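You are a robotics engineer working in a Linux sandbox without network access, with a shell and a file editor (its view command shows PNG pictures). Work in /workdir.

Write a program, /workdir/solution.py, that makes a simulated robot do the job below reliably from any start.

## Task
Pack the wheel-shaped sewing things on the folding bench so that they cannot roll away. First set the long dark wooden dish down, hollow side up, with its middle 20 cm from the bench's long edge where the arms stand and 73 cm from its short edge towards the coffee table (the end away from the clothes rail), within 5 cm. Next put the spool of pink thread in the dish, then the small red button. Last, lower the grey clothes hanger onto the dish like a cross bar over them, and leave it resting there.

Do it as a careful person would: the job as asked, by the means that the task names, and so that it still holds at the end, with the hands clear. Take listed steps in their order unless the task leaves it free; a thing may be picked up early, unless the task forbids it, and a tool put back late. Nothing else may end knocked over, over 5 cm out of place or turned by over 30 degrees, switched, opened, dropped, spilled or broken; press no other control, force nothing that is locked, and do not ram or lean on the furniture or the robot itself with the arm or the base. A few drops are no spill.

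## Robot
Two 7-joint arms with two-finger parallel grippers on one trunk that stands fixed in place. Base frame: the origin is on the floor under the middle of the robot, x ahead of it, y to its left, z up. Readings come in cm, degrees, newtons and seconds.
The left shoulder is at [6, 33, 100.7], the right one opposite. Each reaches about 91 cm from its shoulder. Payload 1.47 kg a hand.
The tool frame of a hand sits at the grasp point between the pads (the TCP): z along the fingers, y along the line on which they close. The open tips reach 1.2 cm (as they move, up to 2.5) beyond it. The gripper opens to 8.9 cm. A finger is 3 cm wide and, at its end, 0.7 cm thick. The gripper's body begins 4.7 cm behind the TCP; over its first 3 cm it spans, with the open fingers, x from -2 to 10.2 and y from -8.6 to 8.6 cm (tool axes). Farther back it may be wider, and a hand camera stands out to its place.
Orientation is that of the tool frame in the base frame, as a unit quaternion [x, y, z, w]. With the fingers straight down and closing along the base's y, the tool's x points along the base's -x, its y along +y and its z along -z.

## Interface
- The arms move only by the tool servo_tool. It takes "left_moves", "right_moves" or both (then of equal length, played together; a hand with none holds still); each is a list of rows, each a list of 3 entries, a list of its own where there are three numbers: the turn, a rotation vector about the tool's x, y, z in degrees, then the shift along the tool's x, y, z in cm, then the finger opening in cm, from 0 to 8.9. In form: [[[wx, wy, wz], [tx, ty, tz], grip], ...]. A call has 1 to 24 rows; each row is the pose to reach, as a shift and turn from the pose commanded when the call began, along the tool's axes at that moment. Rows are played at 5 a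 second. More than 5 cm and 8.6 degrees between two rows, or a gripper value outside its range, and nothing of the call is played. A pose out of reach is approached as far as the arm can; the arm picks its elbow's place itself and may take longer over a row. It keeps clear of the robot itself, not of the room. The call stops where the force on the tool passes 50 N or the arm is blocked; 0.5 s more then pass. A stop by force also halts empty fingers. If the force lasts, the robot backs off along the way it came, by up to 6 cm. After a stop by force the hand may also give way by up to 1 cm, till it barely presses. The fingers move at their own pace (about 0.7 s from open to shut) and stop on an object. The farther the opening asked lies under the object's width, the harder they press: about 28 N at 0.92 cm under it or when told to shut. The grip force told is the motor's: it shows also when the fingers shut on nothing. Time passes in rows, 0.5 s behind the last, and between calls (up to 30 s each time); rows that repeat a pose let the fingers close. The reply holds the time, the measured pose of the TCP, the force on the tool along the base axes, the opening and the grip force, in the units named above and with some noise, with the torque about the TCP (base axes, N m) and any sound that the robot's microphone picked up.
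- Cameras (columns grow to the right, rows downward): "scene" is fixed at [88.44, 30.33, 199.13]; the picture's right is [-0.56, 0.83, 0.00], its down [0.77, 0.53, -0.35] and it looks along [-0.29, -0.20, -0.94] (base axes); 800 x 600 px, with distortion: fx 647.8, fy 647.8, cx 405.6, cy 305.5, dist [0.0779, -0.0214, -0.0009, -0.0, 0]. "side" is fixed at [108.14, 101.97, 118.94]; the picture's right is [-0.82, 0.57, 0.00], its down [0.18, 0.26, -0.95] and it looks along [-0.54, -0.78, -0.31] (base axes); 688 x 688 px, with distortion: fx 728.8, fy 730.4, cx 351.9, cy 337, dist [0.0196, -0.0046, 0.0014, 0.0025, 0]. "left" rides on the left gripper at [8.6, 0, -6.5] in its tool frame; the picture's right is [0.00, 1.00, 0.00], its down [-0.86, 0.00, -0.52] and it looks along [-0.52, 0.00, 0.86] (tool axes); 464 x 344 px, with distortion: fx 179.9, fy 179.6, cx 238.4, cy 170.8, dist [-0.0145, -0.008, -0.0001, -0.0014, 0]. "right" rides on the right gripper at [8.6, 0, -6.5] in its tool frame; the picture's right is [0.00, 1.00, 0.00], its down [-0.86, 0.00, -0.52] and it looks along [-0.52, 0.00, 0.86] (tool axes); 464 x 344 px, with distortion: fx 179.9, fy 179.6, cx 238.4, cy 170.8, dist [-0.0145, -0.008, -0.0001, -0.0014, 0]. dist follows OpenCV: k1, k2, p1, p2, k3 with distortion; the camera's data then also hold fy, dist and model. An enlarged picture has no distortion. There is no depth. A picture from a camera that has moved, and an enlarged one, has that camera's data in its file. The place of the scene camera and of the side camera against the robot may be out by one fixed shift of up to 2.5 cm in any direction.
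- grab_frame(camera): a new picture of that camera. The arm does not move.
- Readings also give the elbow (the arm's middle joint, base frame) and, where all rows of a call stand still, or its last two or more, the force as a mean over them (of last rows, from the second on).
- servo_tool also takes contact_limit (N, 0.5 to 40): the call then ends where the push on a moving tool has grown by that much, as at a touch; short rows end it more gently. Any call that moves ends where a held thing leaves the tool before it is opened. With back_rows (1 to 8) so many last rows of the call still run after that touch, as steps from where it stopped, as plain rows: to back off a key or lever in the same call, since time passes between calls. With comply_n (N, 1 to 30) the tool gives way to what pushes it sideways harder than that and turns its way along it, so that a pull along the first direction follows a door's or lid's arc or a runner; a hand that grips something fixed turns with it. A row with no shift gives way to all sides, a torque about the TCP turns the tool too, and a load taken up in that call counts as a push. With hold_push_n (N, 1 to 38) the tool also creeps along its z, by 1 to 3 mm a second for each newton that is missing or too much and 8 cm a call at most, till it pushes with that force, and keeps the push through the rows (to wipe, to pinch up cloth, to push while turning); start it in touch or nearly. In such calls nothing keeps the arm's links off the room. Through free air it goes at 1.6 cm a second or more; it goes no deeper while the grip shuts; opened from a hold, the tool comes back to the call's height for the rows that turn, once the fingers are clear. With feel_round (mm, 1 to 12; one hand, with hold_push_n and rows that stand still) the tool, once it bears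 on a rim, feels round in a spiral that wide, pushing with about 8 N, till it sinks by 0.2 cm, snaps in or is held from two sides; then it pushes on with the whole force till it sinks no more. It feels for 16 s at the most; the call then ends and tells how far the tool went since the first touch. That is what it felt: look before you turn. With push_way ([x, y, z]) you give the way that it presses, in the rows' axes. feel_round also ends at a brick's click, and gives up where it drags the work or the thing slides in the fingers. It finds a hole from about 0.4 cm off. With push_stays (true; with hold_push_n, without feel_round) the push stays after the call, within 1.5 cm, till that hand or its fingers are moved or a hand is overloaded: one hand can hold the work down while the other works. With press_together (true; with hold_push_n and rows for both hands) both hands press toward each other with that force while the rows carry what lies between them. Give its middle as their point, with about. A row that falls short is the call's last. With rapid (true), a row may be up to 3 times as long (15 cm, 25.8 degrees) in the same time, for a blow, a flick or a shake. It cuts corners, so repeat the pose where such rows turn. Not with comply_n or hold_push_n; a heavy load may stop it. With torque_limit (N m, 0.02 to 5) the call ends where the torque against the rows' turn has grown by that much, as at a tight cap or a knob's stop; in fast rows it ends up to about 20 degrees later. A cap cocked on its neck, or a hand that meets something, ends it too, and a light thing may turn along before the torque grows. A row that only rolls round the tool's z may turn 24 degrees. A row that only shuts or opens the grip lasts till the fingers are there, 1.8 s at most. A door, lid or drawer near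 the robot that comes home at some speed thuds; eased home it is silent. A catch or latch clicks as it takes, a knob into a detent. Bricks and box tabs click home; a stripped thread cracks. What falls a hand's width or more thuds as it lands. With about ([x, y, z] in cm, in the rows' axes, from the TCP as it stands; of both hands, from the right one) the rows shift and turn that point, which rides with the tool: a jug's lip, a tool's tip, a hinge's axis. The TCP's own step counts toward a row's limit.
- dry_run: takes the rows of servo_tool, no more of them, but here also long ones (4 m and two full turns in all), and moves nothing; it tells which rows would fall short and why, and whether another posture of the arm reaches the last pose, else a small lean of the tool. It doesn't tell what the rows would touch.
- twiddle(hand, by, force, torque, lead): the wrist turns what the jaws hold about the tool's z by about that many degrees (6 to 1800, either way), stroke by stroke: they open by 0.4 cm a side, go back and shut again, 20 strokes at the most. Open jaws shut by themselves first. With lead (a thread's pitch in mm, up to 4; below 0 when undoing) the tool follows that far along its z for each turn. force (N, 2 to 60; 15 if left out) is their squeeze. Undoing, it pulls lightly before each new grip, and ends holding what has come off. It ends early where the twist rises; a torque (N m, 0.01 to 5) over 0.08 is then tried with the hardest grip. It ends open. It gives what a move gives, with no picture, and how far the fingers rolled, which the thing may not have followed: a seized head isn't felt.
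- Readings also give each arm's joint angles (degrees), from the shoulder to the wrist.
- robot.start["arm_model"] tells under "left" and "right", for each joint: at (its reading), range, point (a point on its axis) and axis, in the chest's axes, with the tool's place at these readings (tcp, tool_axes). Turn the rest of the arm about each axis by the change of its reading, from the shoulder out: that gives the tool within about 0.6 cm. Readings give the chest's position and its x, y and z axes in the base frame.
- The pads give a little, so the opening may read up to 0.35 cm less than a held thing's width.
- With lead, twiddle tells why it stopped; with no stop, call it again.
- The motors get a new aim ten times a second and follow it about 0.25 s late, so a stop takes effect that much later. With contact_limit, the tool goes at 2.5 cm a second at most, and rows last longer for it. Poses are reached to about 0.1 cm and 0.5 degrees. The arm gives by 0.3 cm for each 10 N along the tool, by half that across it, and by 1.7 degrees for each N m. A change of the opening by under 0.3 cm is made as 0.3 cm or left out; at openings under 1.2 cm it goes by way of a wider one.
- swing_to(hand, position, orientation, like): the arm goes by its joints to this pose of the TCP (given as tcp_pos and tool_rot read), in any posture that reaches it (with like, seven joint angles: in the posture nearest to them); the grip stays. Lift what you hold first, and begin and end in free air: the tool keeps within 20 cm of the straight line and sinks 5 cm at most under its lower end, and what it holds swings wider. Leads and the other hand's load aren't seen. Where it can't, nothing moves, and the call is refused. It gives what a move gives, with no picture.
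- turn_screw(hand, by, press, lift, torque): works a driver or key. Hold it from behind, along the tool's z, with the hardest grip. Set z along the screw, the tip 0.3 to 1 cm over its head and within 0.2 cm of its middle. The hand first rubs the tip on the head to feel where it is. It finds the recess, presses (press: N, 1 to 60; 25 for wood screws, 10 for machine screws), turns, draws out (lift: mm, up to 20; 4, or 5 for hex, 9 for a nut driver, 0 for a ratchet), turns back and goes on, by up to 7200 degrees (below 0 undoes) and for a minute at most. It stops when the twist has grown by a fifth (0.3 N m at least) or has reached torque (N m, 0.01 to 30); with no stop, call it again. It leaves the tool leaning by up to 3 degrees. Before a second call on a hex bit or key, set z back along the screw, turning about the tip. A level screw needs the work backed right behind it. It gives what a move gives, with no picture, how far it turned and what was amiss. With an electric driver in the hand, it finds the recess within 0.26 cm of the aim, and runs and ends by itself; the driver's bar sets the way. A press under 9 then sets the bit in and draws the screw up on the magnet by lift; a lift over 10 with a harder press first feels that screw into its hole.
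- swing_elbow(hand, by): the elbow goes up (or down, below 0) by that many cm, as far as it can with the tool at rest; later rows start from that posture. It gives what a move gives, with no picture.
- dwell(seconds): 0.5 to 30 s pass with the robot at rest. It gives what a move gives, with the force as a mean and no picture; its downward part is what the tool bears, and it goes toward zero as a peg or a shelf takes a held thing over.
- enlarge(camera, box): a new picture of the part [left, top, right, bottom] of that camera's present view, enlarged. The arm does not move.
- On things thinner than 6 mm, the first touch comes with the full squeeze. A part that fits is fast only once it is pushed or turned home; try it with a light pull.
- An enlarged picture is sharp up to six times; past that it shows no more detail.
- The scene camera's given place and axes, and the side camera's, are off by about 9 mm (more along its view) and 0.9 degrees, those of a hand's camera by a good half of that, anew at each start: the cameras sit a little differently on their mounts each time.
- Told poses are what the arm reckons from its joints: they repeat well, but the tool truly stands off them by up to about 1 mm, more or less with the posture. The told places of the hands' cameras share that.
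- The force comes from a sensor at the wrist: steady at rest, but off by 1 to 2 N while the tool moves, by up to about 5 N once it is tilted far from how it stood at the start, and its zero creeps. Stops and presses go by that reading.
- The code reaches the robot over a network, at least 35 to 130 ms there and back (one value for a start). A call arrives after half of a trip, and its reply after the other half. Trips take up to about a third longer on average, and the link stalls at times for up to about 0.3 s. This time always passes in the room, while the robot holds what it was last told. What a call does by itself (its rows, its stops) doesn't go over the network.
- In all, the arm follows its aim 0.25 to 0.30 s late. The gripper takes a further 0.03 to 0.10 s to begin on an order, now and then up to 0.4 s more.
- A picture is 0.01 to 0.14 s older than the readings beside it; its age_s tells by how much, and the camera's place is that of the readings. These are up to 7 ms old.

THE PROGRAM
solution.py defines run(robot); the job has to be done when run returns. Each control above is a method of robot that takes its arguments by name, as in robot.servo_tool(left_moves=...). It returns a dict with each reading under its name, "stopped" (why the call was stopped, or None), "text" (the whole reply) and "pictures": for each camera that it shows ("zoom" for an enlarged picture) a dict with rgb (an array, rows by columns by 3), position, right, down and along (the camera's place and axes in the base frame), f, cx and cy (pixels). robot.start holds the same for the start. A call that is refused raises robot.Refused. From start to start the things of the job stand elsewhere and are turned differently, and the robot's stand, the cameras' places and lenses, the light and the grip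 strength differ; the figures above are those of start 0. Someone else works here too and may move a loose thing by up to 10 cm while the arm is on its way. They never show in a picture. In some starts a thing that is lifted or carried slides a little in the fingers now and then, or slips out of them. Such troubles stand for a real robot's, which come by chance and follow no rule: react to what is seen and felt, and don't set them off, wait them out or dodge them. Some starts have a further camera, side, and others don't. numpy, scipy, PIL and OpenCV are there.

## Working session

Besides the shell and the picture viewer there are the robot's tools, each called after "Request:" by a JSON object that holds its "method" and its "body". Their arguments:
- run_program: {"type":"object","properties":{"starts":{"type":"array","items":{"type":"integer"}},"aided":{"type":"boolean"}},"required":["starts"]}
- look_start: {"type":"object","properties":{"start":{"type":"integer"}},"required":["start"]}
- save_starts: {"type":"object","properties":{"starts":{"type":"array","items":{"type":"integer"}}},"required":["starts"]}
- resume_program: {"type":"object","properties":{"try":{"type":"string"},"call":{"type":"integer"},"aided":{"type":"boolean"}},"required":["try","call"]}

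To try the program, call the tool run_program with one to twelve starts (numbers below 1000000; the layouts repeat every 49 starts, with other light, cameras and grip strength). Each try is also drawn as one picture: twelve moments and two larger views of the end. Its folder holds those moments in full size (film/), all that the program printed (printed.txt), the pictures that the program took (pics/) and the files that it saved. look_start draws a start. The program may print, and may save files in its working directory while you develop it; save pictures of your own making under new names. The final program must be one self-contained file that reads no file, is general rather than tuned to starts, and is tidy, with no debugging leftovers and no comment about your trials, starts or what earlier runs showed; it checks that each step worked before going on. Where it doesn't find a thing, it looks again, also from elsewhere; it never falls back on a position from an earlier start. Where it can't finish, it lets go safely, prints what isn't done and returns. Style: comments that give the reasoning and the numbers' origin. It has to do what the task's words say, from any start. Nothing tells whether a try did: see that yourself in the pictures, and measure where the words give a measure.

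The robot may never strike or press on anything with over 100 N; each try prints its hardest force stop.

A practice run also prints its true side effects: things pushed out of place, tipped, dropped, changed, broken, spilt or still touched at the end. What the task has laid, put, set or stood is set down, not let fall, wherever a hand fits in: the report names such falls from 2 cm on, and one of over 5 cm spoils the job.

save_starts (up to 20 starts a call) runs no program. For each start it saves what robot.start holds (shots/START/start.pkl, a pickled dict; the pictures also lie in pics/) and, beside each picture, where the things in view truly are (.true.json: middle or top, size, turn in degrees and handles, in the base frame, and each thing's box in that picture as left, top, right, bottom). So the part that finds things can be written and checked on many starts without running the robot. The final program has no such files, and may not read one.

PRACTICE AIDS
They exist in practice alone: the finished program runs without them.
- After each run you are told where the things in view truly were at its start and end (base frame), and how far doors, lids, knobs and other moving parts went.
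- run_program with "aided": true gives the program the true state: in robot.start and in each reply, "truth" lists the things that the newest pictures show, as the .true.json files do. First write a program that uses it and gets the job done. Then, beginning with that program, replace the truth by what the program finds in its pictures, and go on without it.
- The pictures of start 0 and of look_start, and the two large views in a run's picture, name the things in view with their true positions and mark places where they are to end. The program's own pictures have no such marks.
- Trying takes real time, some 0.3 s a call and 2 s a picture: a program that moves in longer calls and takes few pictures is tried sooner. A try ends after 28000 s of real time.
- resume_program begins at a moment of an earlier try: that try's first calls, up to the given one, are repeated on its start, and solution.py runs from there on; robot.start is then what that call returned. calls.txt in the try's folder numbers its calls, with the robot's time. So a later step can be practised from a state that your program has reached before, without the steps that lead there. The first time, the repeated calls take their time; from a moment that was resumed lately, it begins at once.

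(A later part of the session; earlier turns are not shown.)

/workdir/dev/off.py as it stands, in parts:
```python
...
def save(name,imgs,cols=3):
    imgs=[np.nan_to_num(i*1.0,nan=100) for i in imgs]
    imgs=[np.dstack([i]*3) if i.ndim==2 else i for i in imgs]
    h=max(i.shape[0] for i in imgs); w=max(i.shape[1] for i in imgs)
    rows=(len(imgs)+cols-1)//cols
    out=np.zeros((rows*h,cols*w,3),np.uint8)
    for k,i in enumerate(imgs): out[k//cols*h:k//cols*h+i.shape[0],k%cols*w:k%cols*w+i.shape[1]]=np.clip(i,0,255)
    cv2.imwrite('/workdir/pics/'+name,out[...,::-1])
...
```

```bash
cd /workdir && cat dev/lg.sh && cat dev/mk.sh && ls runs | tail -5 && sh dev/lg.sh 28 198 1 400 | cut -c1-200 | tail -70
```

```text
# usage: lg.sh run start from to  -> log without home/overview noise
f=/workdir/runs/$(printf %03d $1)_start$2/log.txt
awk -v a=${3:-0} -v b=${4:-9999} '{ if ($1 ~ /^#/) n=substr($1,2)+0; if (n>=a && n<=b) print }' $f | grep -v -E 'tilt 22 |pic (left|right)' | sed -e 's/stopped in row \([0-9]*\) (.* hand): the force on the tool.*/TOUCH@\1/' | cut -c1-210
cd /workdir; cat src/*.py > main.py
if [ "$1" = clean ]; then cp main.py solution.py; else cat main.py dev/hooks.py $1 > solution.py; fi
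python3 -c "import ast;ast.parse(open('solution.py').read())"
028_start200
028_start203
028_start205
028_start207
028_start209
   #325 t614.3 servo right [67.44, -6.91, 89.48] yaw 0 tilt 1 F[0.6, -0.9, -0.4] w2.07 q[25, 44, -5, 66, 5, 70, 20] 
   #326 t616.1 servo right [67.45, -6.94, 96.01] yaw 0 tilt 1 F[0.0, -0.8, -0.7] w2.07 q[25, 43, -5, 56, 5, 80, 21] 
   #327 t617.7 servo right [67.45, -6.93, 96.04] yaw 0 tilt 1 F[0.3, -0.3, -0.5] w8.85 q[25, 43, -5, 56, 5, 81, 21] 
    snap 102 met 0.95 shift [0.27, 0.54]
   #334 t627.4 swing left [65.49, 11.86, 103.57] yaw 0 tilt 15 F[-0.6, 0.5, 0.1] w8.88 q[21, 19, 1, 85, -7, 62, 24] 
   #337 t631.1 swing right [65.39, -11.89, 103.41] yaw -0 tilt 15 F[0.2, -0.7, -0.6] w8.85 q[21, 19, 0, 86, -6, 62, 24] 
   #340 t635.5 swing left [48.77, 11.68, 95.3] yaw -0 tilt 55 F[0.0, 0.7, 0.2] w8.88 q[50, 5, 4, 143, 81, -42, -40] 
   #343 t642.5 swing right [48.78, -11.78, 95.12] yaw -0 tilt 55 F[0.0, -0.9, -0.6] w8.85 q[52, 5, 2, 143, 81, -42, -40] 
   #346 t647.6 swing left [50.0, 57.91, 105.52] yaw -0 tilt 25 F[-0.3, 0.5, 0.1] w8.88 q[-33, -10, -2, 121, 18, 50, -44] 
   #349 t650.6 swing right [49.96, -57.84, 105.33] yaw -0 tilt 25 F[0.0, -0.5, -0.7] w8.85 q[-33, -10, -1, 121, 18, 49, -44] 
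    snap 108 met 0.19 shift [0.12, 0.36]
    snap 108 met 0.98 shift [2.67, 1.71]
    snap 108 met 0.98 shift [0.16, 1.7]
FOUND (2.6s)
  dish [67.27, 2.51, 76.05] yaw 90.5 | err [-0.03, 0.01] z 80.6 yaw -90.0 tilt 0
  spool [67.21, 1.3, 79.57] yaw 91.2 ON LYING sc 1.79 | err [-0.09, 0.2] z 79.4 yaw 1.0 tilt 94
  button [67.13, 17.51, 76.25] yaw 0.0 sc 0.36 | err [-1.17, 16.01] z 78.3 yaw -88.0 tilt 18
  hanger [67.34, 3.7, 81.14] yaw 0.1 tilt 1.7 raised True ON | err [-0.06, -0.0] z 81.1 yaw -180.0 tilt 92
PLAN (0.3s) hanger right cost 12 from [67.36, -7.05, 83.53] yaw 0 tilt 0 to [65.02, -44.86, 78.67] yaw 90 tilt 2 on False
   #352 t655.9 swing right [67.32, -6.91, 95.98] yaw 0 tilt 0 F[0.4, -0.9, -0.6] w8.85 q[23, 44, 1, 55, -1, 81, 23] 
   #353 t658.6 servo right [67.38, -7.18, 89.58] yaw 0 tilt 0 F[0.4, -0.7, -0.5] w2.63 q[22, 44, 1, 65, -1, 71, 23] 
    snap 108 met 0.99 shift [0.1, 0.48]
  CHECK hanger [67.28, 3.65, 81.12] yaw -0.1 tilt 1.4 raised True ON | err [-0.12, -0.05] z 81.1 yaw -180.0 tilt 92
   #356 t660.1 servo right [67.31, -7.11, 89.43] yaw 0 tilt 1 F[0.5, -0.7, -0.4] w2.63 q[22, 44, 1, 66, 0, 70, 23] 
   #357 t665.7 servo right [67.32, -7.09, 82.84] yaw 0 tilt 0 F[0.6, -0.6, -0.3] w2.63 q[22, 48, 1, 70, 0, 62, 23] TOUCH@24
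   #358 t667.0 servo right [67.32, -7.09, 82.84] yaw 0 tilt 0 F[0.4, -0.5, -0.4] w2.63 q[22, 48, 1, 70, 0, 62, 23] 
   #359 t668.4 servo right [67.3, -7.11, 82.84] yaw -0 tilt 0 F[0.2, -1.0, -0.5] w0.67 q[22, 47, 1, 70, 0, 62, 23] 
   #360 t670.8 servo right [67.32, -7.11, 87.86] yaw -0 tilt 0 F[0.3, -0.8, -1.1] w0.67 q[22, 45, 1, 67, 0, 69, 23] held [0.15, -10.6, 1.82] tilt 92 
   #361 t676.2 servo right [65.06, -43.71, 89.48] yaw 87 tilt 2 F[0.5, -0.4, -0.8] w0.67 q[-18, 30, 9, 88, -6, 64, -94] held [0.09, -10.62, 1.82] tilt 91 
   #362 t677.2 servo right [64.99, -44.87, 88.59] yaw 90 tilt 2 F[0.2, -0.5, -0.5] w0.67 q[-19, 31, 10, 88, -6, 63, -98] held [0.07, -10.64, 1.88] tilt 91 
   #363 t678.5 servo right [65.0, -44.86, 88.59] yaw 90 tilt 2 F[0.3, -0.5, -0.5] w0.67 q[-19, 31, 10, 88, -6, 63, -98] held [0.16, -10.65, 1.88] tilt 91 
   #364 t683.9 servo right [64.99, -44.8, 83.82] yaw 90 tilt 2 F[0.2, -0.5, -1.1] w0.67 q[-19, 34, 9, 91, -7, 57, -97] held [0.1, -10.55, 1.8] tilt 91 
   #365 t689.3 servo right [64.96, -44.86, 79.1] yaw 90 tilt 2 F[0.0, -0.8, -1.0] w0.67 q[-18, 38, 9, 93, -8, 51, -97] held [0.16, -10.61, 1.89] tilt 92 
   #366 t691.0 servo right [65.06, -44.84, 78.51] yaw 90 tilt 2 F[0.0, -0.6, -0.1] w0.67 q[-18, 40, 9, 92, -8, 52, -96] held [0.14, -10.59, 1.92] tilt 91 TOUCH@6
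      ~~ clothes hanger [54.4, -44.7, 77.0] yaw -90.0 tilt 91 -> [54.4, -44.7, 76.4] yaw -90.0 tilt 90
   #367 t692.1 servo right [65.07, -44.84, 78.59] yaw 90 tilt 2 F[0.0, -0.7, 1.0] w2.07 q[-18, 40, 9, 92, -8, 52, -96] 
   #368 t694.3 servo right [65.0, -44.84, 84.49] yaw 90 tilt 2 F[0.3, -0.8, -0.8] w2.07 q[-19, 34, 10, 90, -7, 59, -97] 
   #369 t696.3 servo right [64.96, -44.82, 96.13] yaw 90 tilt 2 F[0.5, -0.5, -0.6] w2.07 q[-19, 29, 10, 79, -6, 75, -98] 
   #370 t697.9 servo right [64.95, -44.83, 96.09] yaw 90 tilt 2 F[0.1, -0.6, -0.6] w8.88 q[-19, 29, 10, 79, -6, 75, -98] 
    snap 102 met 0.94 shift [0.22, 0.53]
   #377 t709.9 swing left [65.45, 11.99, 103.57] yaw -0 tilt 15 F[-0.4, 0.4, -0.1] w8.88 q[20, 19, 1, 85, -6, 62, 24] 
   #380 t712.9 swing right [65.32, -11.72, 103.45] yaw 0 tilt 15 F[0.0, -0.4, -0.4] w8.88 q[21, 19, 0, 86, -6, 61, 24] 
    snap 108 met 0.96 shift [0.29, 0.09]
FOUND (2.4s)
  dish [67.28, 2.49, 76.05] yaw 90.5 | err [-0.02, -0.01] z 80.6 yaw -90.0 tilt 0
  spool [67.26, 1.21, 79.58] yaw 90.6 ON LYING sc 1.81 | err [-0.04, 0.11] z 79.4 yaw 1.0 tilt 94
  button [68.82, 1.57, 78.48] yaw 0.0 ON sc 0.46 | err [0.52, 0.07] z 78.3 yaw -88.0 tilt 18
  hanger [54.45, -44.72, 76.4] yaw 90.1 tilt 0.0 raised False | err [0.05, -0.02] z 76.4 yaw -90.0 tilt 90
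PLAN (0.1s) hanger right cost 12 from [65.2, -44.7, 78.47] yaw 90 tilt 0 to [67.37, -7.29, 83.72] yaw 1 tilt 0 on True
   #383 t717.5 swing right [65.17, -44.67, 96.06] yaw 90 tilt 0 F[0.5, -0.6, -0.3] w8.88 q[-11, 26, -1, 82, 0, 71, -101] 
   #384 t719.9 servo right [65.21, -44.74, 84.44] yaw 90 tilt 0 F[0.2, -0.3, -0.3] w2.55 q[-11, 33, 0, 92, 0, 55, -101] 
    snap 108 met 1.00 shift [0.09, 0.16]
  CHECK hanger [54.54, -44.71, 76.4] yaw 89.9 tilt 0.0 raised False | err [0.14, -0.01] z 76.4 yaw -90.0 tilt 90
   #386 t721.4 servo right [65.28, -44.72, 84.5] yaw 90 tilt 0 F[0.3, -0.3, -0.4] w2.55 q[-11, 33, 0, 92, 0, 55, -101] 
   #387 t726.4 servo right [65.32, -44.74, 78.52] yaw 90 tilt 0 F[0.4, -0.7, -0.2] w2.55 q[-11, 38, 0, 94, 0, 48, -101] TOUCH@22
   #388 t727.8 servo right [65.31, -44.74, 78.52] yaw 90 tilt 0 F[0.3, -0.7, -0.7] w2.55 q[-11, 38, 0, 94, 0, 48, -101] 
      ~~ clothes hanger [54.4, -44.7, 76.4] yaw -90.0 tilt 90 -> [54.7, -44.6, 76.4] yaw -90.0 tilt 90
   #389 t729.0 servo right [65.31, -44.74, 78.52] yaw 90 tilt 0 F[0.5, -0.5, -0.5] w0.73 q[-11, 38, 0, 94, 0, 48, -101] 
   #390 t732.4 servo right [65.32, -44.73, 89.11] yaw 90 tilt 0 F[0.4, -0.4, -0.8] w0.73 q[-12, 30, 1, 88, 0, 62, -101] held [0.06, -10.6, 2.18] tilt 90 
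   #391 t737.9 servo right [67.45, -8.51, 88.56] yaw 3 tilt 0 F[0.3, -0.3, -0.7] w0.73 q[25, 43, -5, 69, 4, 68, 17] held [0.01, -10.63, 2.14] tilt 90 
   #392 t738.9 servo right [67.38, -7.33, 88.71] yaw -0 tilt 0 F[0.2, -0.4, -1.1] w0.73 q[26, 45, -6, 66, 4, 70, 21] held [0.09, -10.63, 2.13] tilt 90 
    snap 102 met 0.90 shift [0.13, 0.07]
    snap 108 met 0.97 shift [0.32, 0.48]
  AIM shift [-0.0, 0.13, 0.0] grip change [0.35, 0.48]
   #395 t740.4 servo right [67.38, -6.87, 88.99] yaw 1 tilt 0 F[0.5, -0.5, -0.7] w0.73 q[26, 45, -6, 65, 4, 71, 20] held [0.07, -10.59, 2.21] tilt 91 
   #396 t745.8 servo right [67.47, -6.85, 84.25] yaw 0 tilt 0 F[0.0, -0.2, -0.5] w0.73 q[26, 47, -5, 69, 4, 64, 21] held [0.08, -10.55, 2.53] tilt 92 
   #397 t747.6 servo right [67.42, -6.88, 83.53] yaw 0 tilt 1 F[0.3, 0.1, -0.4] w0.73 q[27, 48, -5, 69, 4, 64, 21] held [0.04, -10.6, 2.32] tilt 92 TOUCH@6
   #398 t748.8 servo right [67.43, -6.88, 83.53] yaw 0 tilt 1 F[0.4, -0.2, -0.5] w2.07 q[27, 48, -5, 69, 4, 64, 21] 
   #399 t750.9 servo right [67.42, -6.87, 89.52] yaw 0 tilt 1 F[0.3, -0.3, -0.7] w2.07 q[26, 45, -5, 64, 4, 72, 21] 
   #400 t752.7 servo right [66.51, -7.24, 96.13] yaw 0 tilt 1 F[0.4, -0.2, -0.7] w2.07 q[26, 41, -5, 59, 3, 80, 21] 
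```

Request:
{"method": "run_program", "body": {"starts": [131,132,170,173,175,177,182,199,201,202,204,206], "aided": false}}

```text
start 131: the program ran to its end; ended at 320 s after 171 calls; force stops 0; side effects: none; picture: runs/029_start131/film.png
truly, at the start (base frame, cm): wooden dish middle [75.9, 32.1, 80.6], turned -95.0 degrees; front of the bench top [70.0, -5.0, 76.0], turned -90.0 degrees; thread spool middle [74.4, -6.4, 78.1], turned 29.0 degrees; button middle [76.6, -1.7, 76.2], turned -46.0 degrees; clothes hanger middle [64.2, -45.0, 76.4], turned -90.0 degrees
truly, at the end (base frame, cm): wooden dish middle [76.9, 2.7, 80.6], turned -91.0 degrees; front of the bench top [70.0, -5.0, 76.0], turned -90.0 degrees; thread spool middle [76.9, 2.2, 79.4], turned 2.0 degrees; button middle [77.6, -1.2, 78.6], turned 22.0 degrees; clothes hanger middle [76.8, 5.1, 81.2], turned 178.0 degrees
Looking again: the thing has left the fingers.
Done: the dish is at its place with spool and button in it and the hanger across.

start 132: the program ran to its end; ended at 317 s after 172 calls; force stops 0; side effects: none; picture: runs/029_start132/film.png
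truly, at the start (base frame, cm): wooden dish middle [69.8, 28.5, 80.6], turned 73.0 degrees; front of the bench top [65.0, -5.0, 76.0], turned -90.0 degrees; thread spool middle [55.1, -0.4, 78.1], turned 159.0 degrees; button middle [64.1, -1.5, 76.2], turned 95.0 degrees; clothes hanger middle [59.2, -45.0, 76.4], turned -90.0 degrees
truly, at the end (base frame, cm): wooden dish middle [72.3, 2.8, 80.6], turned 91.0 degrees; front of the bench top [65.0, -5.0, 76.0], turned -90.0 degrees; thread spool middle [72.4, 2.7, 80.3], turned -168.0 degrees; button middle [72.5, -1.7, 78.7], turned 124.0 degrees; clothes hanger middle [72.4, 5.1, 81.2], turned -179.0 degrees
Looking again: the fingers did not close on the button.
Done: the dish is at its place with spool and button in it and the hanger across.

start 170: the program ran to its end; ended at 221 s after 114 calls; force stops 0; side effects: none; picture: runs/029_start170/film.png
truly, at the start (base frame, cm): wooden dish middle [69.8, 54.3, 80.6], turned 88.0 degrees; front of the bench top [65.0, 0.0, 76.0], turned -90.0 degrees; thread spool middle [57.0, -3.5, 78.1], turned -146.0 degrees; button middle [58.0, 23.0, 76.2], turned -90.0 degrees; clothes hanger middle [59.2, -40.0, 76.4], turned -90.0 degrees
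truly, at the end (base frame, cm): wooden dish middle [72.6, 7.6, 80.6], turned 92.0 degrees; front of the bench top [65.0, 0.0, 76.0], turned -90.0 degrees; thread spool middle [72.8, 7.6, 80.2], turned -145.0 degrees; button middle [73.4, 3.0, 78.7], turned -99.0 degrees; clothes hanger middle [72.5, 10.4, 81.2], turned -178.0 degrees
Done: the dish is at its place with spool and button in it and the hanger across.

start 173: the program ran to its end; ended at 332 s after 173 calls; force stops 0; side effects: none; picture: runs/029_start173/film.png
truly, at the start (base frame, cm): wooden dish middle [60.3, 29.5, 80.6], turned -92.0 degrees; front of the bench top [65.0, 5.0, 76.0], turned -90.0 degrees; thread spool middle [66.5, -5.5, 78.1], turned -31.0 degrees; button middle [73.1, -5.9, 76.2], turned 152.0 degrees; clothes hanger middle [59.2, -35.0, 76.4], turned -90.0 degrees
truly, at the end (base frame, cm): wooden dish middle [71.8, 12.4, 80.6], turned -90.0 degrees; front of the bench top [65.0, 5.0, 76.0], turned -90.0 degrees; thread spool middle [71.8, 12.5, 80.3], turned -30.0 degrees; button middle [70.8, 9.9, 78.5], turned 88.0 degrees; clothes hanger middle [71.9, 15.1, 81.2], turned 179.0 degrees
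Looking again: the thing has left the fingers.
Done: the dish is at its place with spool and button in it and the hanger across.

start 175: the program ran to its end; ended at 294 s after 154 calls; force stops 0; side effects: none; picture: runs/029_start175/film.png
truly, at the start (base frame, cm): wooden dish middle [66.8, 37.9, 80.6], turned 98.0 degrees; front of the bench top [60.0, 5.0, 76.0], turned -90.0 degrees; thread spool middle [63.2, 8.9, 78.1], turned 159.0 degrees; button middle [53.0, 30.4, 76.2], turned -90.0 degrees; clothes hanger middle [54.2, -35.0, 76.4], turned -90.0 degrees
truly, at the end (base frame, cm): wooden dish middle [67.4, 12.5, 80.6], turned 89.0 degrees; front of the bench top [60.0, 5.0, 76.0], turned -90.0 degrees; thread spool middle [67.4, 12.4, 80.3], turned 173.0 degrees; button middle [67.4, 9.9, 78.5], turned -117.0 degrees; clothes hanger middle [67.4, 15.2, 81.2], turned 179.0 degrees; guest towel middle [83.5, -40.8, 76.8], its own corners [[79.7, -22.8, 76.5], [75.8, -51.7, 76.3], [87.1, -58.4, 76.3], [91.3, -29.8, 77.7]], 41% lying open
Done: the dish is at its place with spool and button in it and the hanger across.

start 177: the program ran to its end; ended at 429 s after 231 calls; force stops 0; side effects: none; picture: runs/029_start177/film.png
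truly, at the start (base frame, cm): wooden dish middle [71.8, 30.3, 80.6], turned -96.0 degrees; front of the bench top [65.0, -5.0, 76.0], turned -90.0 degrees; thread spool middle [55.2, -6.2, 78.1], turned -86.0 degrees; button middle [65.3, -2.8, 76.2], turned -146.0 degrees; clothes hanger middle [59.2, -45.0, 76.4], turned -90.0 degrees
truly, at the end (base frame, cm): wooden dish middle [72.3, 2.7, 80.6], turned -91.0 degrees; front of the bench top [65.0, -5.0, 76.0], turned -90.0 degrees; thread spool middle [72.3, 3.2, 79.4], turned -180.0 degrees; button middle [72.8, -1.9, 78.7], turned -115.0 degrees; clothes hanger middle [72.2, 5.8, 81.2], turned 178.0 degrees
Looking again: the thing has left the fingers.
Looking again: the spool has been moved.
Done: the dish is at its place with spool and button in it and the hanger across.

start 182: the program ran to its end; ended at 250 s after 135 calls; force stops 0; side effects: none; picture: runs/029_start182/film.png
truly, at the start (base frame, cm): wooden dish middle [68.1, 28.3, 80.6], turned -88.0 degrees; front of the bench top [60.0, -5.0, 76.0], turned -90.0 degrees; thread spool middle [54.9, -12.9, 78.1], turned -60.0 degrees; button middle [59.1, -6.6, 76.2], turned 15.0 degrees; clothes hanger middle [54.2, -45.0, 76.4], turned -90.0 degrees
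truly, at the end (base frame, cm): wooden dish middle [67.0, 2.7, 80.6], turned -92.0 degrees; front of the bench top [60.0, -5.0, 76.0], turned -90.0 degrees; thread spool middle [67.0, 2.8, 80.3], turned -61.0 degrees; button middle [67.0, 0.3, 78.5], turned 119.0 degrees; clothes hanger middle [67.2, 5.2, 81.2], turned 178.0 degrees
Done: the dish is at its place with spool and button in it and the hanger across.

start 199: the program ran to its end; ended at 295 s after 155 calls; force stops 0; side effects: none; picture: runs/029_start199/film.png
truly, at the start (base frame, cm): wooden dish middle [63.5, 36.2, 80.6], turned -97.0 degrees; front of the bench top [60.0, 5.0, 76.0], turned -90.0 degrees; thread spool middle [53.0, 5.1, 78.1], turned 121.0 degrees; button middle [66.3, 4.3, 76.2], turned 173.0 degrees; clothes hanger middle [54.2, -35.0, 76.4], turned -90.0 degrees
truly, at the end (base frame, cm): wooden dish middle [67.6, 11.7, 80.6], turned -88.0 degrees; front of the bench top [60.0, 5.0, 76.0], turned -90.0 degrees; thread spool middle [67.9, 11.7, 80.2], turned 108.0 degrees; button middle [68.7, 9.3, 78.5], turned -129.0 degrees; clothes hanger middle [67.7, 14.3, 81.2], turned -178.0 degrees; guest towel middle [83.5, -40.8, 76.8], its own corners [[79.7, -22.8, 76.5], [75.8, -51.7, 76.3], [87.1, -58.4, 76.3], [91.3, -29.8, 77.7]], 41% lying open
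Done: the dish is at its place with spool and button in it and the hanger across.

start 201: the program ran to its end; ended at 259 s after 133 calls; force stops 0; side effects: none; picture: runs/029_start201/film.png
truly, at the start (base frame, cm): wooden dish middle [66.9, 28.9, 80.6], turned 106.0 degrees; front of the bench top [65.0, 0.0, 76.0], turned -90.0 degrees; thread spool middle [60.9, 3.1, 78.1], turned -160.0 degrees; button middle [55.2, 2.6, 76.2], turned -8.0 degrees; clothes hanger middle [59.2, -40.0, 76.4], turned -90.0 degrees
truly, at the end (base frame, cm): wooden dish middle [72.3, 7.1, 80.6], turned 90.0 degrees; front of the bench top [65.0, 0.0, 76.0], turned -90.0 degrees; thread spool middle [72.5, 6.9, 80.3], turned -173.0 degrees; button middle [72.8, 4.2, 78.5], turned 21.0 degrees; clothes hanger middle [72.2, 10.1, 81.2], turned -180.0 degrees
Done: the dish is at its place with spool and button in it and the hanger across.

start 202: the program ran to its end; ended at 250 s after 134 calls; force stops 0; side effects: none; picture: runs/029_start202/film.png
truly, at the start (base frame, cm): wooden dish middle [67.2, 53.9, 80.6], turned 95.0 degrees; front of the bench top [65.0, 0.0, 76.0], turned -90.0 degrees; thread spool middle [65.6, 7.6, 78.1], turned -129.0 degrees; button middle [62.0, 2.4, 76.2], turned 87.0 degrees; clothes hanger middle [59.2, -40.0, 76.4], turned -90.0 degrees
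truly, at the end (base frame, cm): wooden dish middle [72.5, 7.8, 80.6], turned 90.0 degrees; front of the bench top [65.0, 0.0, 76.0], turned -90.0 degrees; thread spool middle [72.6, 7.8, 80.3], turned -144.0 degrees; button middle [72.7, 5.2, 78.5], turned 133.0 degrees; clothes hanger middle [72.6, 10.5, 81.2], turned 180.0 degrees
Done: the dish is at its place with spool and button in it and the hanger across.

start 204: the program ran to its end; ended at 248 s after 133 calls; force stops 0; side effects: none; picture: runs/029_start204/film.png
truly, at the start (base frame, cm): wooden dish middle [60.3, 36.4, 80.6], turned 104.0 degrees; front of the bench top [60.0, 0.0, 76.0], turned -90.0 degrees; thread spool middle [67.2, -5.5, 78.1], turned -101.0 degrees; button middle [49.4, 10.0, 76.2], turned 16.0 degrees; clothes hanger middle [54.2, -40.0, 76.4], turned -90.0 degrees
truly, at the end (base frame, cm): wooden dish middle [67.5, 7.4, 80.6], turned 92.0 degrees; front of the bench top [60.0, 0.0, 76.0], turned -90.0 degrees; thread spool middle [67.5, 7.6, 80.3], turned -98.0 degrees; button middle [68.5, 5.4, 78.4], turned -37.0 degrees; clothes hanger middle [67.6, 10.0, 81.2], turned -178.0 degrees
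Done: the dish is at its place with spool and button in it and the hanger across.

start 206: the program ran to its end; ended at 255 s after 134 calls; force stops 0; side effects: none; picture: runs/029_start206/film.png
truly, at the start (base frame, cm): wooden dish middle [69.9, 45.3, 80.6], turned 85.0 degrees; front of the bench top [65.0, -5.0, 76.0], turned -90.0 degrees; thread spool middle [64.6, 5.3, 78.1], turned -139.0 degrees; button middle [58.0, 22.1, 76.2], turned -90.0 degrees; clothes hanger middle [59.2, -45.0, 76.4], turned -90.0 degrees
truly, at the end (base frame, cm): wooden dish middle [72.4, 1.9, 80.6], turned 94.0 degrees; front of the bench top [65.0, -5.0, 76.0], turned -90.0 degrees; thread spool middle [72.6, 1.9, 80.3], turned -156.0 degrees; button middle [73.5, -0.5, 78.5], turned -140.0 degrees; clothes hanger middle [72.4, 4.6, 81.2], turned -176.0 degrees
Done: the dish is at its place with spool and button in it and the hanger across.
```

View /workdir/runs/029_start177/film.png

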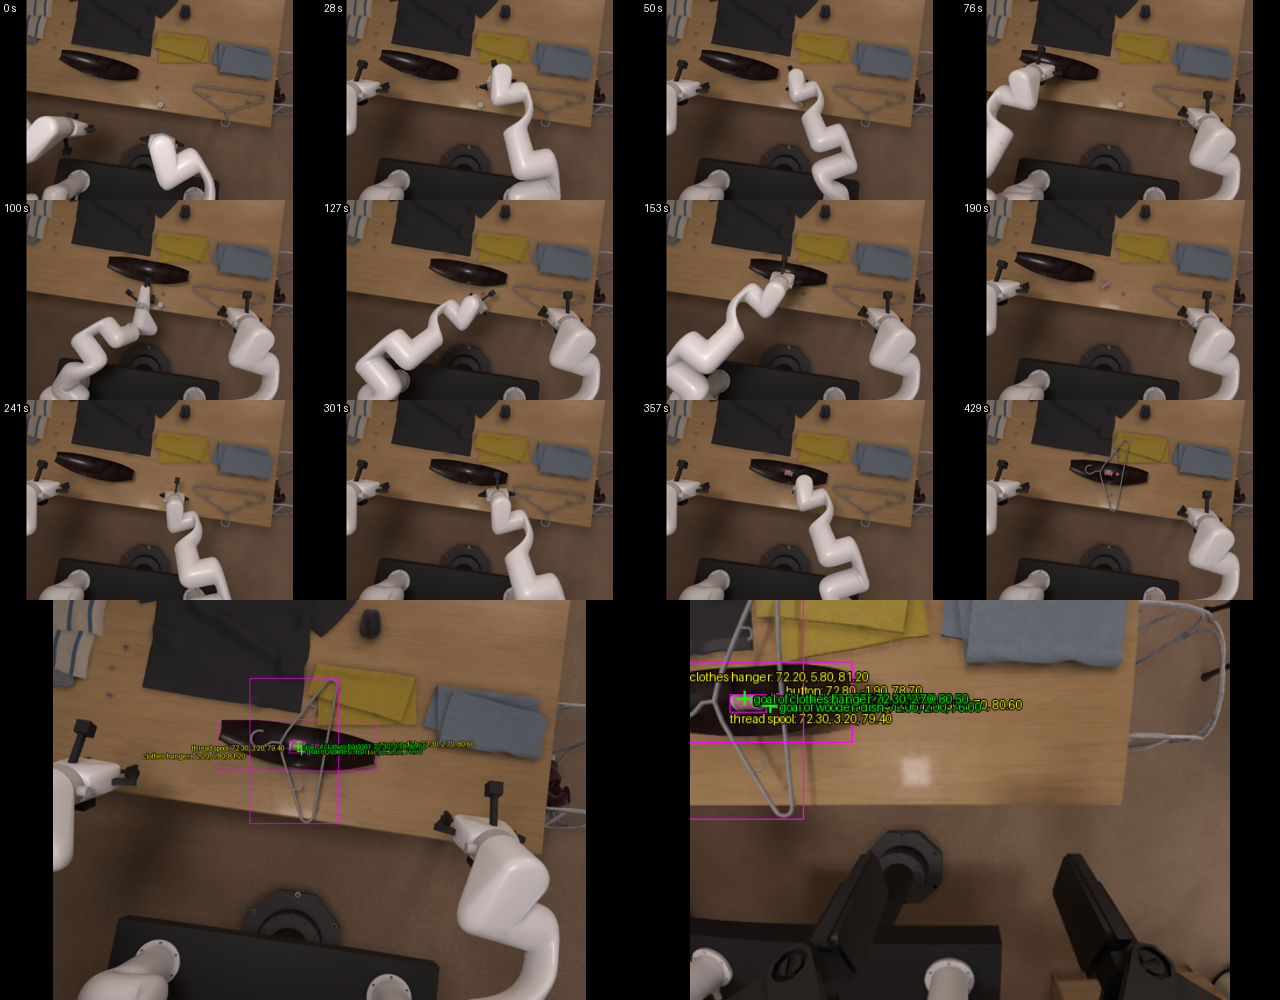

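Request:
{"method": "run_program", "body": {"starts": [36,37,38,39,40,41,42,43,44,45,46,47], "aided": false}}

```text
start 36: the program ran to its end; ended at 272 s after 145 calls; force stops 0; side effects: none; picture: runs/030_start36/film.png
truly, at the start (base frame, cm): wooden dish middle [72.4, 35.0, 80.6], turned -95.0 degrees; front of the bench top [65.0, -5.0, 76.0], turned -90.0 degrees; thread spool middle [59.5, -1.8, 78.1], turned 160.0 degrees; button middle [59.7, -9.7, 76.2], turned -175.0 degrees; clothes hanger middle [59.2, -45.0, 76.4], turned -90.0 degrees
truly, at the end (base frame, cm): wooden dish middle [72.2, 2.5, 80.6], turned -91.0 degrees; front of the bench top [65.0, -5.0, 76.0], turned -90.0 degrees; thread spool middle [72.2, 2.4, 80.3], turned 140.0 degrees; button middle [72.6, -0.2, 78.5], turned -146.0 degrees; clothes hanger middle [72.3, 5.0, 81.2], turned 179.0 degrees
Looking again: the spool is no longer where it was.
Done: the dish is at its place with spool and button in it and the hanger across.

start 37: the program ran to its end; ended at 302 s after 154 calls; force stops 0; side effects: none; picture: runs/030_start37/film.png
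truly, at the start (base frame, cm): wooden dish middle [66.7, 39.4, 80.6], turned 83.0 degrees; front of the bench top [70.0, 0.0, 76.0], turned -90.0 degrees; thread spool middle [59.1, 3.5, 78.1], turned -8.0 degrees; button middle [65.6, -3.3, 76.2], turned -72.0 degrees; clothes hanger middle [64.2, -40.0, 76.4], turned -90.0 degrees
truly, at the end (base frame, cm): wooden dish middle [78.1, 7.1, 80.6], turned 95.0 degrees; front of the bench top [70.0, 0.0, 76.0], turned -90.0 degrees; thread spool middle [78.1, 6.9, 80.3], turned 74.0 degrees; button middle [79.3, 3.9, 78.5], turned -59.0 degrees; clothes hanger middle [77.8, 9.9, 81.2], turned -176.0 degrees
Looking again: the thing has left the fingers.
Done: the dish is at its place with spool and button in it and the hanger across.

start 38: the program ran to its end; ended at 269 s after 142 calls; force stops 0; side effects: none; picture: runs/030_start38/film.png
truly, at the start (base frame, cm): wooden dish middle [64.0, 23.8, 80.6], turned -104.0 degrees; front of the bench top [65.0, 0.0, 76.0], turned -90.0 degrees; thread spool middle [61.9, -6.4, 78.1], turned 124.0 degrees; button middle [55.1, -10.4, 76.2], turned 13.0 degrees; clothes hanger middle [59.2, -40.0, 76.4], turned -90.0 degrees
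truly, at the end (base frame, cm): wooden dish middle [72.3, 6.9, 80.6], turned -88.0 degrees; front of the bench top [65.0, 0.0, 76.0], turned -90.0 degrees; thread spool middle [72.3, 6.8, 80.3], turned 161.0 degrees; button middle [72.5, 4.1, 78.5], turned 58.0 degrees; clothes hanger middle [72.3, 9.7, 81.2], turned -177.0 degrees
Looking again: the spool has been moved.
Looking again: the thing has left the fingers.
Done: the dish is at its place with spool and button in it and the hanger across.

start 39: the program ran to its end; ended at 305 s after 150 calls; force stops 0; side effects: none; picture: runs/030_start39/film.png
truly, at the start (base frame, cm): wooden dish middle [71.4, 25.2, 80.6], turned -92.0 degrees; front of the bench top [65.0, 0.0, 76.0], turned -90.0 degrees; thread spool middle [62.1, -4.4, 78.1], turned -79.0 degrees; button middle [61.1, 6.7, 76.2], turned -55.0 degrees; clothes hanger middle [59.2, -40.0, 76.4], turned -90.0 degrees
truly, at the end (base frame, cm): wooden dish middle [72.3, 7.1, 80.6], turned -88.0 degrees; front of the bench top [65.0, 0.0, 76.0], turned -90.0 degrees; thread spool middle [72.3, 7.0, 80.3], turned -92.0 degrees; button middle [72.5, 4.2, 78.5], turned -164.0 degrees; clothes hanger middle [72.2, 10.1, 81.2], turned -179.0 degrees
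Looking again: the thing has left the fingers.
Looking again: the thing has left the fingers.
Done: the dish is at its place with spool and button in it and the hanger across.

start 40: the program ran to its end; ended at 256 s after 133 calls; force stops 0; side effects: none; picture: runs/030_start40/film.png
truly, at the start (base frame, cm): wooden dish middle [62.8, 44.9, 80.6], turned -86.0 degrees; front of the bench top [60.0, 0.0, 76.0], turned -90.0 degrees; thread spool middle [56.7, 3.4, 78.1], turned -20.0 degrees; button middle [53.0, 25.2, 76.2], turned -90.0 degrees; clothes hanger middle [54.2, -40.0, 76.4], turned -90.0 degrees
truly, at the end (base frame, cm): wooden dish middle [68.0, 7.4, 80.6], turned -87.0 degrees; front of the bench top [60.0, 0.0, 76.0], turned -90.0 degrees; thread spool middle [68.3, 7.5, 80.2], turned -33.0 degrees; button middle [69.1, 2.9, 78.7], turned -50.0 degrees; clothes hanger middle [67.9, 10.4, 81.2], turned -177.0 degrees
Done: the dish is at its place with spool and button in it and the hanger across.

start 41: the program ran to its end; ended at 292 s after 154 calls; force stops 0; side effects: none; picture: runs/030_start41/film.png
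truly, at the start (base frame, cm): wooden dish middle [73.0, 39.6, 80.6], turned -88.0 degrees; front of the bench top [70.0, 5.0, 76.0], turned -90.0 degrees; thread spool middle [69.9, 2.9, 78.1], turned -72.0 degrees; button middle [72.3, 9.1, 76.2], turned -53.0 degrees; clothes hanger middle [64.2, -35.0, 76.4], turned -90.0 degrees
truly, at the end (base frame, cm): wooden dish middle [76.9, 11.8, 80.6], turned -86.0 degrees; front of the bench top [70.0, 5.0, 76.0], turned -90.0 degrees; thread spool middle [76.9, 11.6, 80.3], turned -70.0 degrees; button middle [77.3, 9.0, 78.5], turned -44.0 degrees; clothes hanger middle [76.7, 14.8, 81.2], turned -177.0 degrees
Done: the dish is at its place with spool and button in it and the hanger across.

start 42: the program ran to its end; ended at 282 s after 152 calls; force stops 0; side effects: none; picture: runs/030_start42/film.png
truly, at the start (base frame, cm): wooden dish middle [66.9, 12.9, 80.6], turned 93.0 degrees; front of the bench top [65.0, 0.0, 76.0], turned -90.0 degrees; thread spool middle [56.5, -5.4, 78.1], turned 102.0 degrees; button middle [54.9, 7.3, 76.2], turned 53.0 degrees; clothes hanger middle [59.2, -40.0, 76.4], turned -90.0 degrees
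truly, at the end (base frame, cm): wooden dish middle [72.8, 7.8, 80.6], turned 90.0 degrees; front of the bench top [65.0, 0.0, 76.0], turned -90.0 degrees; thread spool middle [73.1, 7.8, 80.2], turned 89.0 degrees; button middle [73.4, 5.2, 78.5], turned 117.0 degrees; clothes hanger middle [72.7, 10.4, 81.2], turned 179.0 degrees
Looking again: the thing has left the fingers.
Done: the dish is at its place with spool and button in it and the hanger across.

start 43: the program ran to its end; ended at 286 s after 156 calls; force stops 0; side effects: none; picture: runs/030_start43/film.png
truly, at the start (base frame, cm): wooden dish middle [70.0, 33.4, 80.6], turned -93.0 degrees; front of the bench top [65.0, 5.0, 76.0], turned -90.0 degrees; thread spool middle [73.3, 4.9, 78.1], turned 1.0 degrees; button middle [56.3, 15.3, 76.2], turned -80.0 degrees; clothes hanger middle [59.2, -35.0, 76.4], turned -90.0 degrees
truly, at the end (base frame, cm): wooden dish middle [72.3, 12.8, 80.6], turned -93.0 degrees; front of the bench top [65.0, 5.0, 76.0], turned -90.0 degrees; thread spool middle [72.3, 12.6, 80.3], turned -32.0 degrees; button middle [72.2, 9.7, 78.5], turned -40.0 degrees; clothes hanger middle [72.5, 15.6, 81.2], turned 176.0 degrees
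Done: the dish is at its place with spool and button in it and the hanger across.

start 44: the program ran to its end; ended at 260 s after 136 calls; force stops 0; side effects: none; picture: runs/030_start44/film.png
truly, at the start (base frame, cm): wooden dish middle [66.1, 33.0, 80.6], turned -89.0 degrees; front of the bench top [60.0, 5.0, 76.0], turned -90.0 degrees; thread spool middle [53.4, 2.8, 78.1], turned 65.0 degrees; button middle [53.4, 9.4, 76.2], turned 56.0 degrees; clothes hanger middle [54.2, -35.0, 76.4], turned -90.0 degrees
truly, at the end (base frame, cm): wooden dish middle [67.4, 12.3, 80.6], turned -90.0 degrees; front of the bench top [60.0, 5.0, 76.0], turned -90.0 degrees; thread spool middle [67.6, 12.3, 80.2], turned 37.0 degrees; button middle [67.5, 9.7, 78.5], turned 65.0 degrees; clothes hanger middle [67.4, 14.9, 81.2], turned 180.0 degrees; guest towel middle [83.5, -40.8, 76.8], its own corners [[79.7, -22.8, 76.5], [75.8, -51.7, 76.3], [87.1, -58.4, 76.3], [91.3, -29.8, 77.7]], 41% lying open
Done: the dish is at its place with spool and button in it and the hanger across.

start 45: the program ran to its end; ended at 258 s after 134 calls; force stops 0; side effects: none; picture: runs/030_start45/film.png
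truly, at the start (base frame, cm): wooden dish middle [70.0, 14.5, 80.6], turned -90.0 degrees; front of the bench top [65.0, 0.0, 76.0], turned -90.0 degrees; thread spool middle [57.4, -10.3, 78.1], turned -154.0 degrees; button middle [56.9, 2.6, 76.2], turned -30.0 degrees; clothes hanger middle [59.2, -40.0, 76.4], turned -90.0 degrees
truly, at the end (base frame, cm): wooden dish middle [72.3, 7.1, 80.6], turned -88.0 degrees; front of the bench top [65.0, 0.0, 76.0], turned -90.0 degrees; thread spool middle [72.4, 6.8, 80.3], turned -138.0 degrees; button middle [72.3, 4.0, 78.5], turned -12.0 degrees; clothes hanger middle [72.4, 9.9, 81.2], turned -179.0 degrees
Done: the dish is at its place with spool and button in it and the hanger across.

start 46: the program ran to its end; ended at 332 s after 175 calls; force stops 0; side effects: none; picture: runs/030_start46/film.png
truly, at the start (base frame, cm): wooden dish middle [70.0, 16.6, 80.6], turned -90.0 degrees; front of the bench top [65.0, 0.0, 76.0], turned -90.0 degrees; thread spool middle [63.1, -9.4, 78.1], turned 137.0 degrees; button middle [71.8, -7.6, 76.2], turned 12.0 degrees; clothes hanger middle [59.2, -40.0, 76.4], turned -90.0 degrees
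truly, at the end (base frame, cm): wooden dish middle [72.2, 6.9, 80.6], turned -88.0 degrees; front of the bench top [65.0, 0.0, 76.0], turned -90.0 degrees; thread spool middle [72.3, 7.1, 80.3], turned 137.0 degrees; button middle [72.3, 4.6, 78.5], turned -34.0 degrees; clothes hanger middle [72.0, 9.8, 81.2], turned -178.0 degrees
Looking again: the fingers did not close on the button.
Done: the dish is at its place with spool and button in it and the hanger across.

start 47: the program ran to its end; ended at 268 s after 135 calls; force stops 0; side effects: none; picture: runs/030_start47/film.png
truly, at the start (base frame, cm): wooden dish middle [64.5, 41.0, 80.6], turned -67.0 degrees; front of the bench top [65.0, 0.0, 76.0], turned -90.0 degrees; thread spool middle [58.0, -5.6, 78.1], turned 142.0 degrees; button middle [56.4, 10.2, 76.2], turned 167.0 degrees; clothes hanger middle [59.2, -40.0, 76.4], turned -90.0 degrees
truly, at the end (base frame, cm): wooden dish middle [72.4, 7.2, 80.6], turned -90.0 degrees; front of the bench top [65.0, 0.0, 76.0], turned -90.0 degrees; thread spool middle [72.4, 7.1, 80.3], turned 143.0 degrees; button middle [71.4, 4.3, 78.5], turned 81.0 degrees; clothes hanger middle [72.3, 9.8, 81.2], turned 179.0 degrees
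Done: the dish is at its place with spool and button in it and the hanger across.
```

Request:
{"method": "run_program", "body": {"starts": [48], "aided": false}}

```text
start 48: the program ran to its end; ended at 363 s after 188 calls; force stops 0; side effects: none; picture: runs/031_start48/film.png
truly, at the start (base frame, cm): wooden dish middle [71.9, 15.1, 80.6], turned -92.0 degrees; front of the bench top [65.0, 0.0, 76.0], turned -90.0 degrees; thread spool middle [60.0, 3.9, 78.1], turned -170.0 degrees; button middle [69.1, -9.2, 76.2], turned 57.0 degrees; clothes hanger middle [59.2, -40.0, 76.4], turned -90.0 degrees
truly, at the end (base frame, cm): wooden dish middle [72.3, 7.3, 80.6], turned -88.0 degrees; front of the bench top [65.0, 0.0, 76.0], turned -90.0 degrees; thread spool middle [72.4, 7.1, 80.3], turned -170.0 degrees; button middle [71.7, 4.6, 78.5], turned 142.0 degrees; clothes hanger middle [72.2, 10.2, 81.2], turned -178.0 degrees
Looking again: the thing has left the fingers.
Looking again: the spool has been moved.
Done: the dish is at its place with spool and button in it and the hanger across.
```

```bash
cd /workdir && ls runs/030_start39 runs/030_start39/film && head -c 1500 runs/030_start39/calls.txt && echo && cat runs/030_start39/printed.txt && cmp main.py solution.py && grep -n -i -E "truth|open\(|pickle|start [0-9]|trial|debug" solution.py
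```

```text
runs/030_start39:
calls.txt
film
film.png
pics
printed.txt
solution.py

runs/030_start39/film:
00_0s.png
01_18s.png
02_37s.png
03_67s.png
04_87s.png
05_110s.png
06_123s.png
07_148s.png
08_179s.png
09_217s.png
10_259s.png
11_305s.png
1 3.4 s swing_to
2 7.0 s swing_to
3 7.1 s grab_frame
4 7.2 s grab_frame
5 9.9 s swing_to
6 9.9 s grab_frame
7 12.6 s swing_to
8 17.8 s swing_to
9 20.9 s servo_tool
10 25.4 s servo_tool
11 27.7 s servo_tool
12 30.0 s servo_tool
13 31.6 s servo_tool
14 34.4 s swing_to
15 34.5 s grab_frame
16 34.6 s grab_frame
17 37.3 s swing_to
18 37.4 s grab_frame
19 40.0 s swing_to
20 46.2 s swing_to
21 49.4 s servo_tool
22 49.5 s grab_frame
23 51.2 s servo_tool
24 56.6 s servo_tool
25 58.0 s servo_tool
26 59.5 s servo_tool
27 61.2 s servo_tool
28 66.6 s servo_tool
29 68.5 s servo_tool
30 70.6 s servo_tool
31 72.6 s servo_tool
32 74.4 s servo_tool
33 77.2 s swing_to
34 77.3 s grab_frame
35 77.4 s grab_frame
36 80.1 s swing_to
37 80.1 s grab_frame
38 82.9 s swing_to
39 86.7 s swing_to
40 86.8 s grab_frame
41 89.0 s swing_to
42 91.7 s servo_tool
43 94.2 s swing_to
44 94.3 s grab_frame
45 96.8 s swing_to
46 98.3 s servo_tool
47 102.4 s servo_tool
48 103.6 s servo_tool
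49 106.3 s servo_tool
50 109.5 s servo_tool
51 112.2 s servo_tool
52 115.3 s servo_tool
53 116.9 s servo_tool
54 119.0 s servo_tool
55 121.2 s servo_tool
56 122.9 s servo_tool
57 125.8 s swing_to
58 125.8 s grab_frame
59 126.0 s grab_frame
60 128.6 s swing_to
61 128.7 s grab_frame
62 131.4 s swing_to
63 136.4 s swing_to
64 139.7 s servo_tool
65 139.8 s grab_frame
66 141.4 s servo_tool
67 146.0 s servo_tool
68 147.8 s servo_tool
69 149.6 s servo_tool
70 153.2 s servo_tool
71 153.3 s grab_frame
72 153.4 s grab_frame
73 154.9 s servo_
Looking again: the thing has left the fingers.
Looking again: the thing has left the fingers.
Done: the dish is at its place with spool and button in it and the hanger across.
```

```bash
cd /workdir && python3 - <<'E'
from PIL import Image, ImageDraw
import glob
runs=[f'runs/030_start{s}' for s in range(36,48)]+['runs/031_start48']
W,H=320,240
sheet=Image.new('RGB',(W*5,H*3))
for i,r in enumerate(runs):
    f=sorted(glob.glob(r+'/film/*.png'))[-1]
    im=Image.open(f).convert('RGB')
    w,h=im.size
    im=im.crop((int(w*.2),int(h*.08),int(w*.8),int(h*.68))).resize((W,H),Image.LANCZOS)
    ImageDraw.Draw(im).text((4,4),r.split('_')[-1],fill=(255,255,0))
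    sheet.paste(im,((i%5)*W,(i//5)*H))
sheet.save('pics/final_ends.png')
E
ls runs/030_start39/pics | head -60; python3 - <<'E'
import numpy as np
ends={36:(72.2,2.5,65,-5),37:(78.1,7.1,70,0),38:(72.3,6.9,65,0),39:(72.3,7.1,65,0),40:(68,7.4,60,0),41:(76.9,11.8,70,5),42:(72.8,7.8,65,0),43:(72.3,12.8,65,5),44:(67.4,12.3,60,5),45:(72.3,7.1,65,0),46:(72.2,6.9,65,0),47:(72.4,7.2,65,0),48:(72.3,7.3,65,0)}
print({k:round(float(np.hypot(a-X-7,b-Y-7)),2) for k,(a,b,X,Y) in ends.items()})
E
```

```text
000_left.json
000_left.png
000_right.json
000_right.png
000_scene.json
000_scene.png
000_side.json
000_side.png
004_left.json
004_left.png
005_right.json
005_right.png
007_right.json
007_right.png
020_left.json
020_left.png
021_right.json
021_right.png
024_right.json
024_right.png
029_right.json
029_right.png
044_left.json
044_left.png
045_right.json
045_right.png
048_right.json
048_right.png
052_left.json
052_left.png
057_right.json
057_right.png
075_left.json
075_left.png
076_right.json
076_right.png
078_right.json
078_right.png
084_left.json
084_left.png
091_left.json
091_left.png
092_right.json
092_right.png
102_left.json
102_left.png
103_right.json
103_right.png
105_right.json
105_right.png
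110_left.json
110_left.png
123_left.json
123_left.png
124_right.json
124_right.png
126_right.json
126_right.png
131_right.json
131_right.png
{36: 0.54, 37: 1.1, 38: 0.32, 39: 0.32, 40: 1.08, 41: 0.22, 42: 1.13, 43: 0.85, 44: 0.5, 45: 0.32, 46: 0.22, 47: 0.45, 48: 0.42}
```

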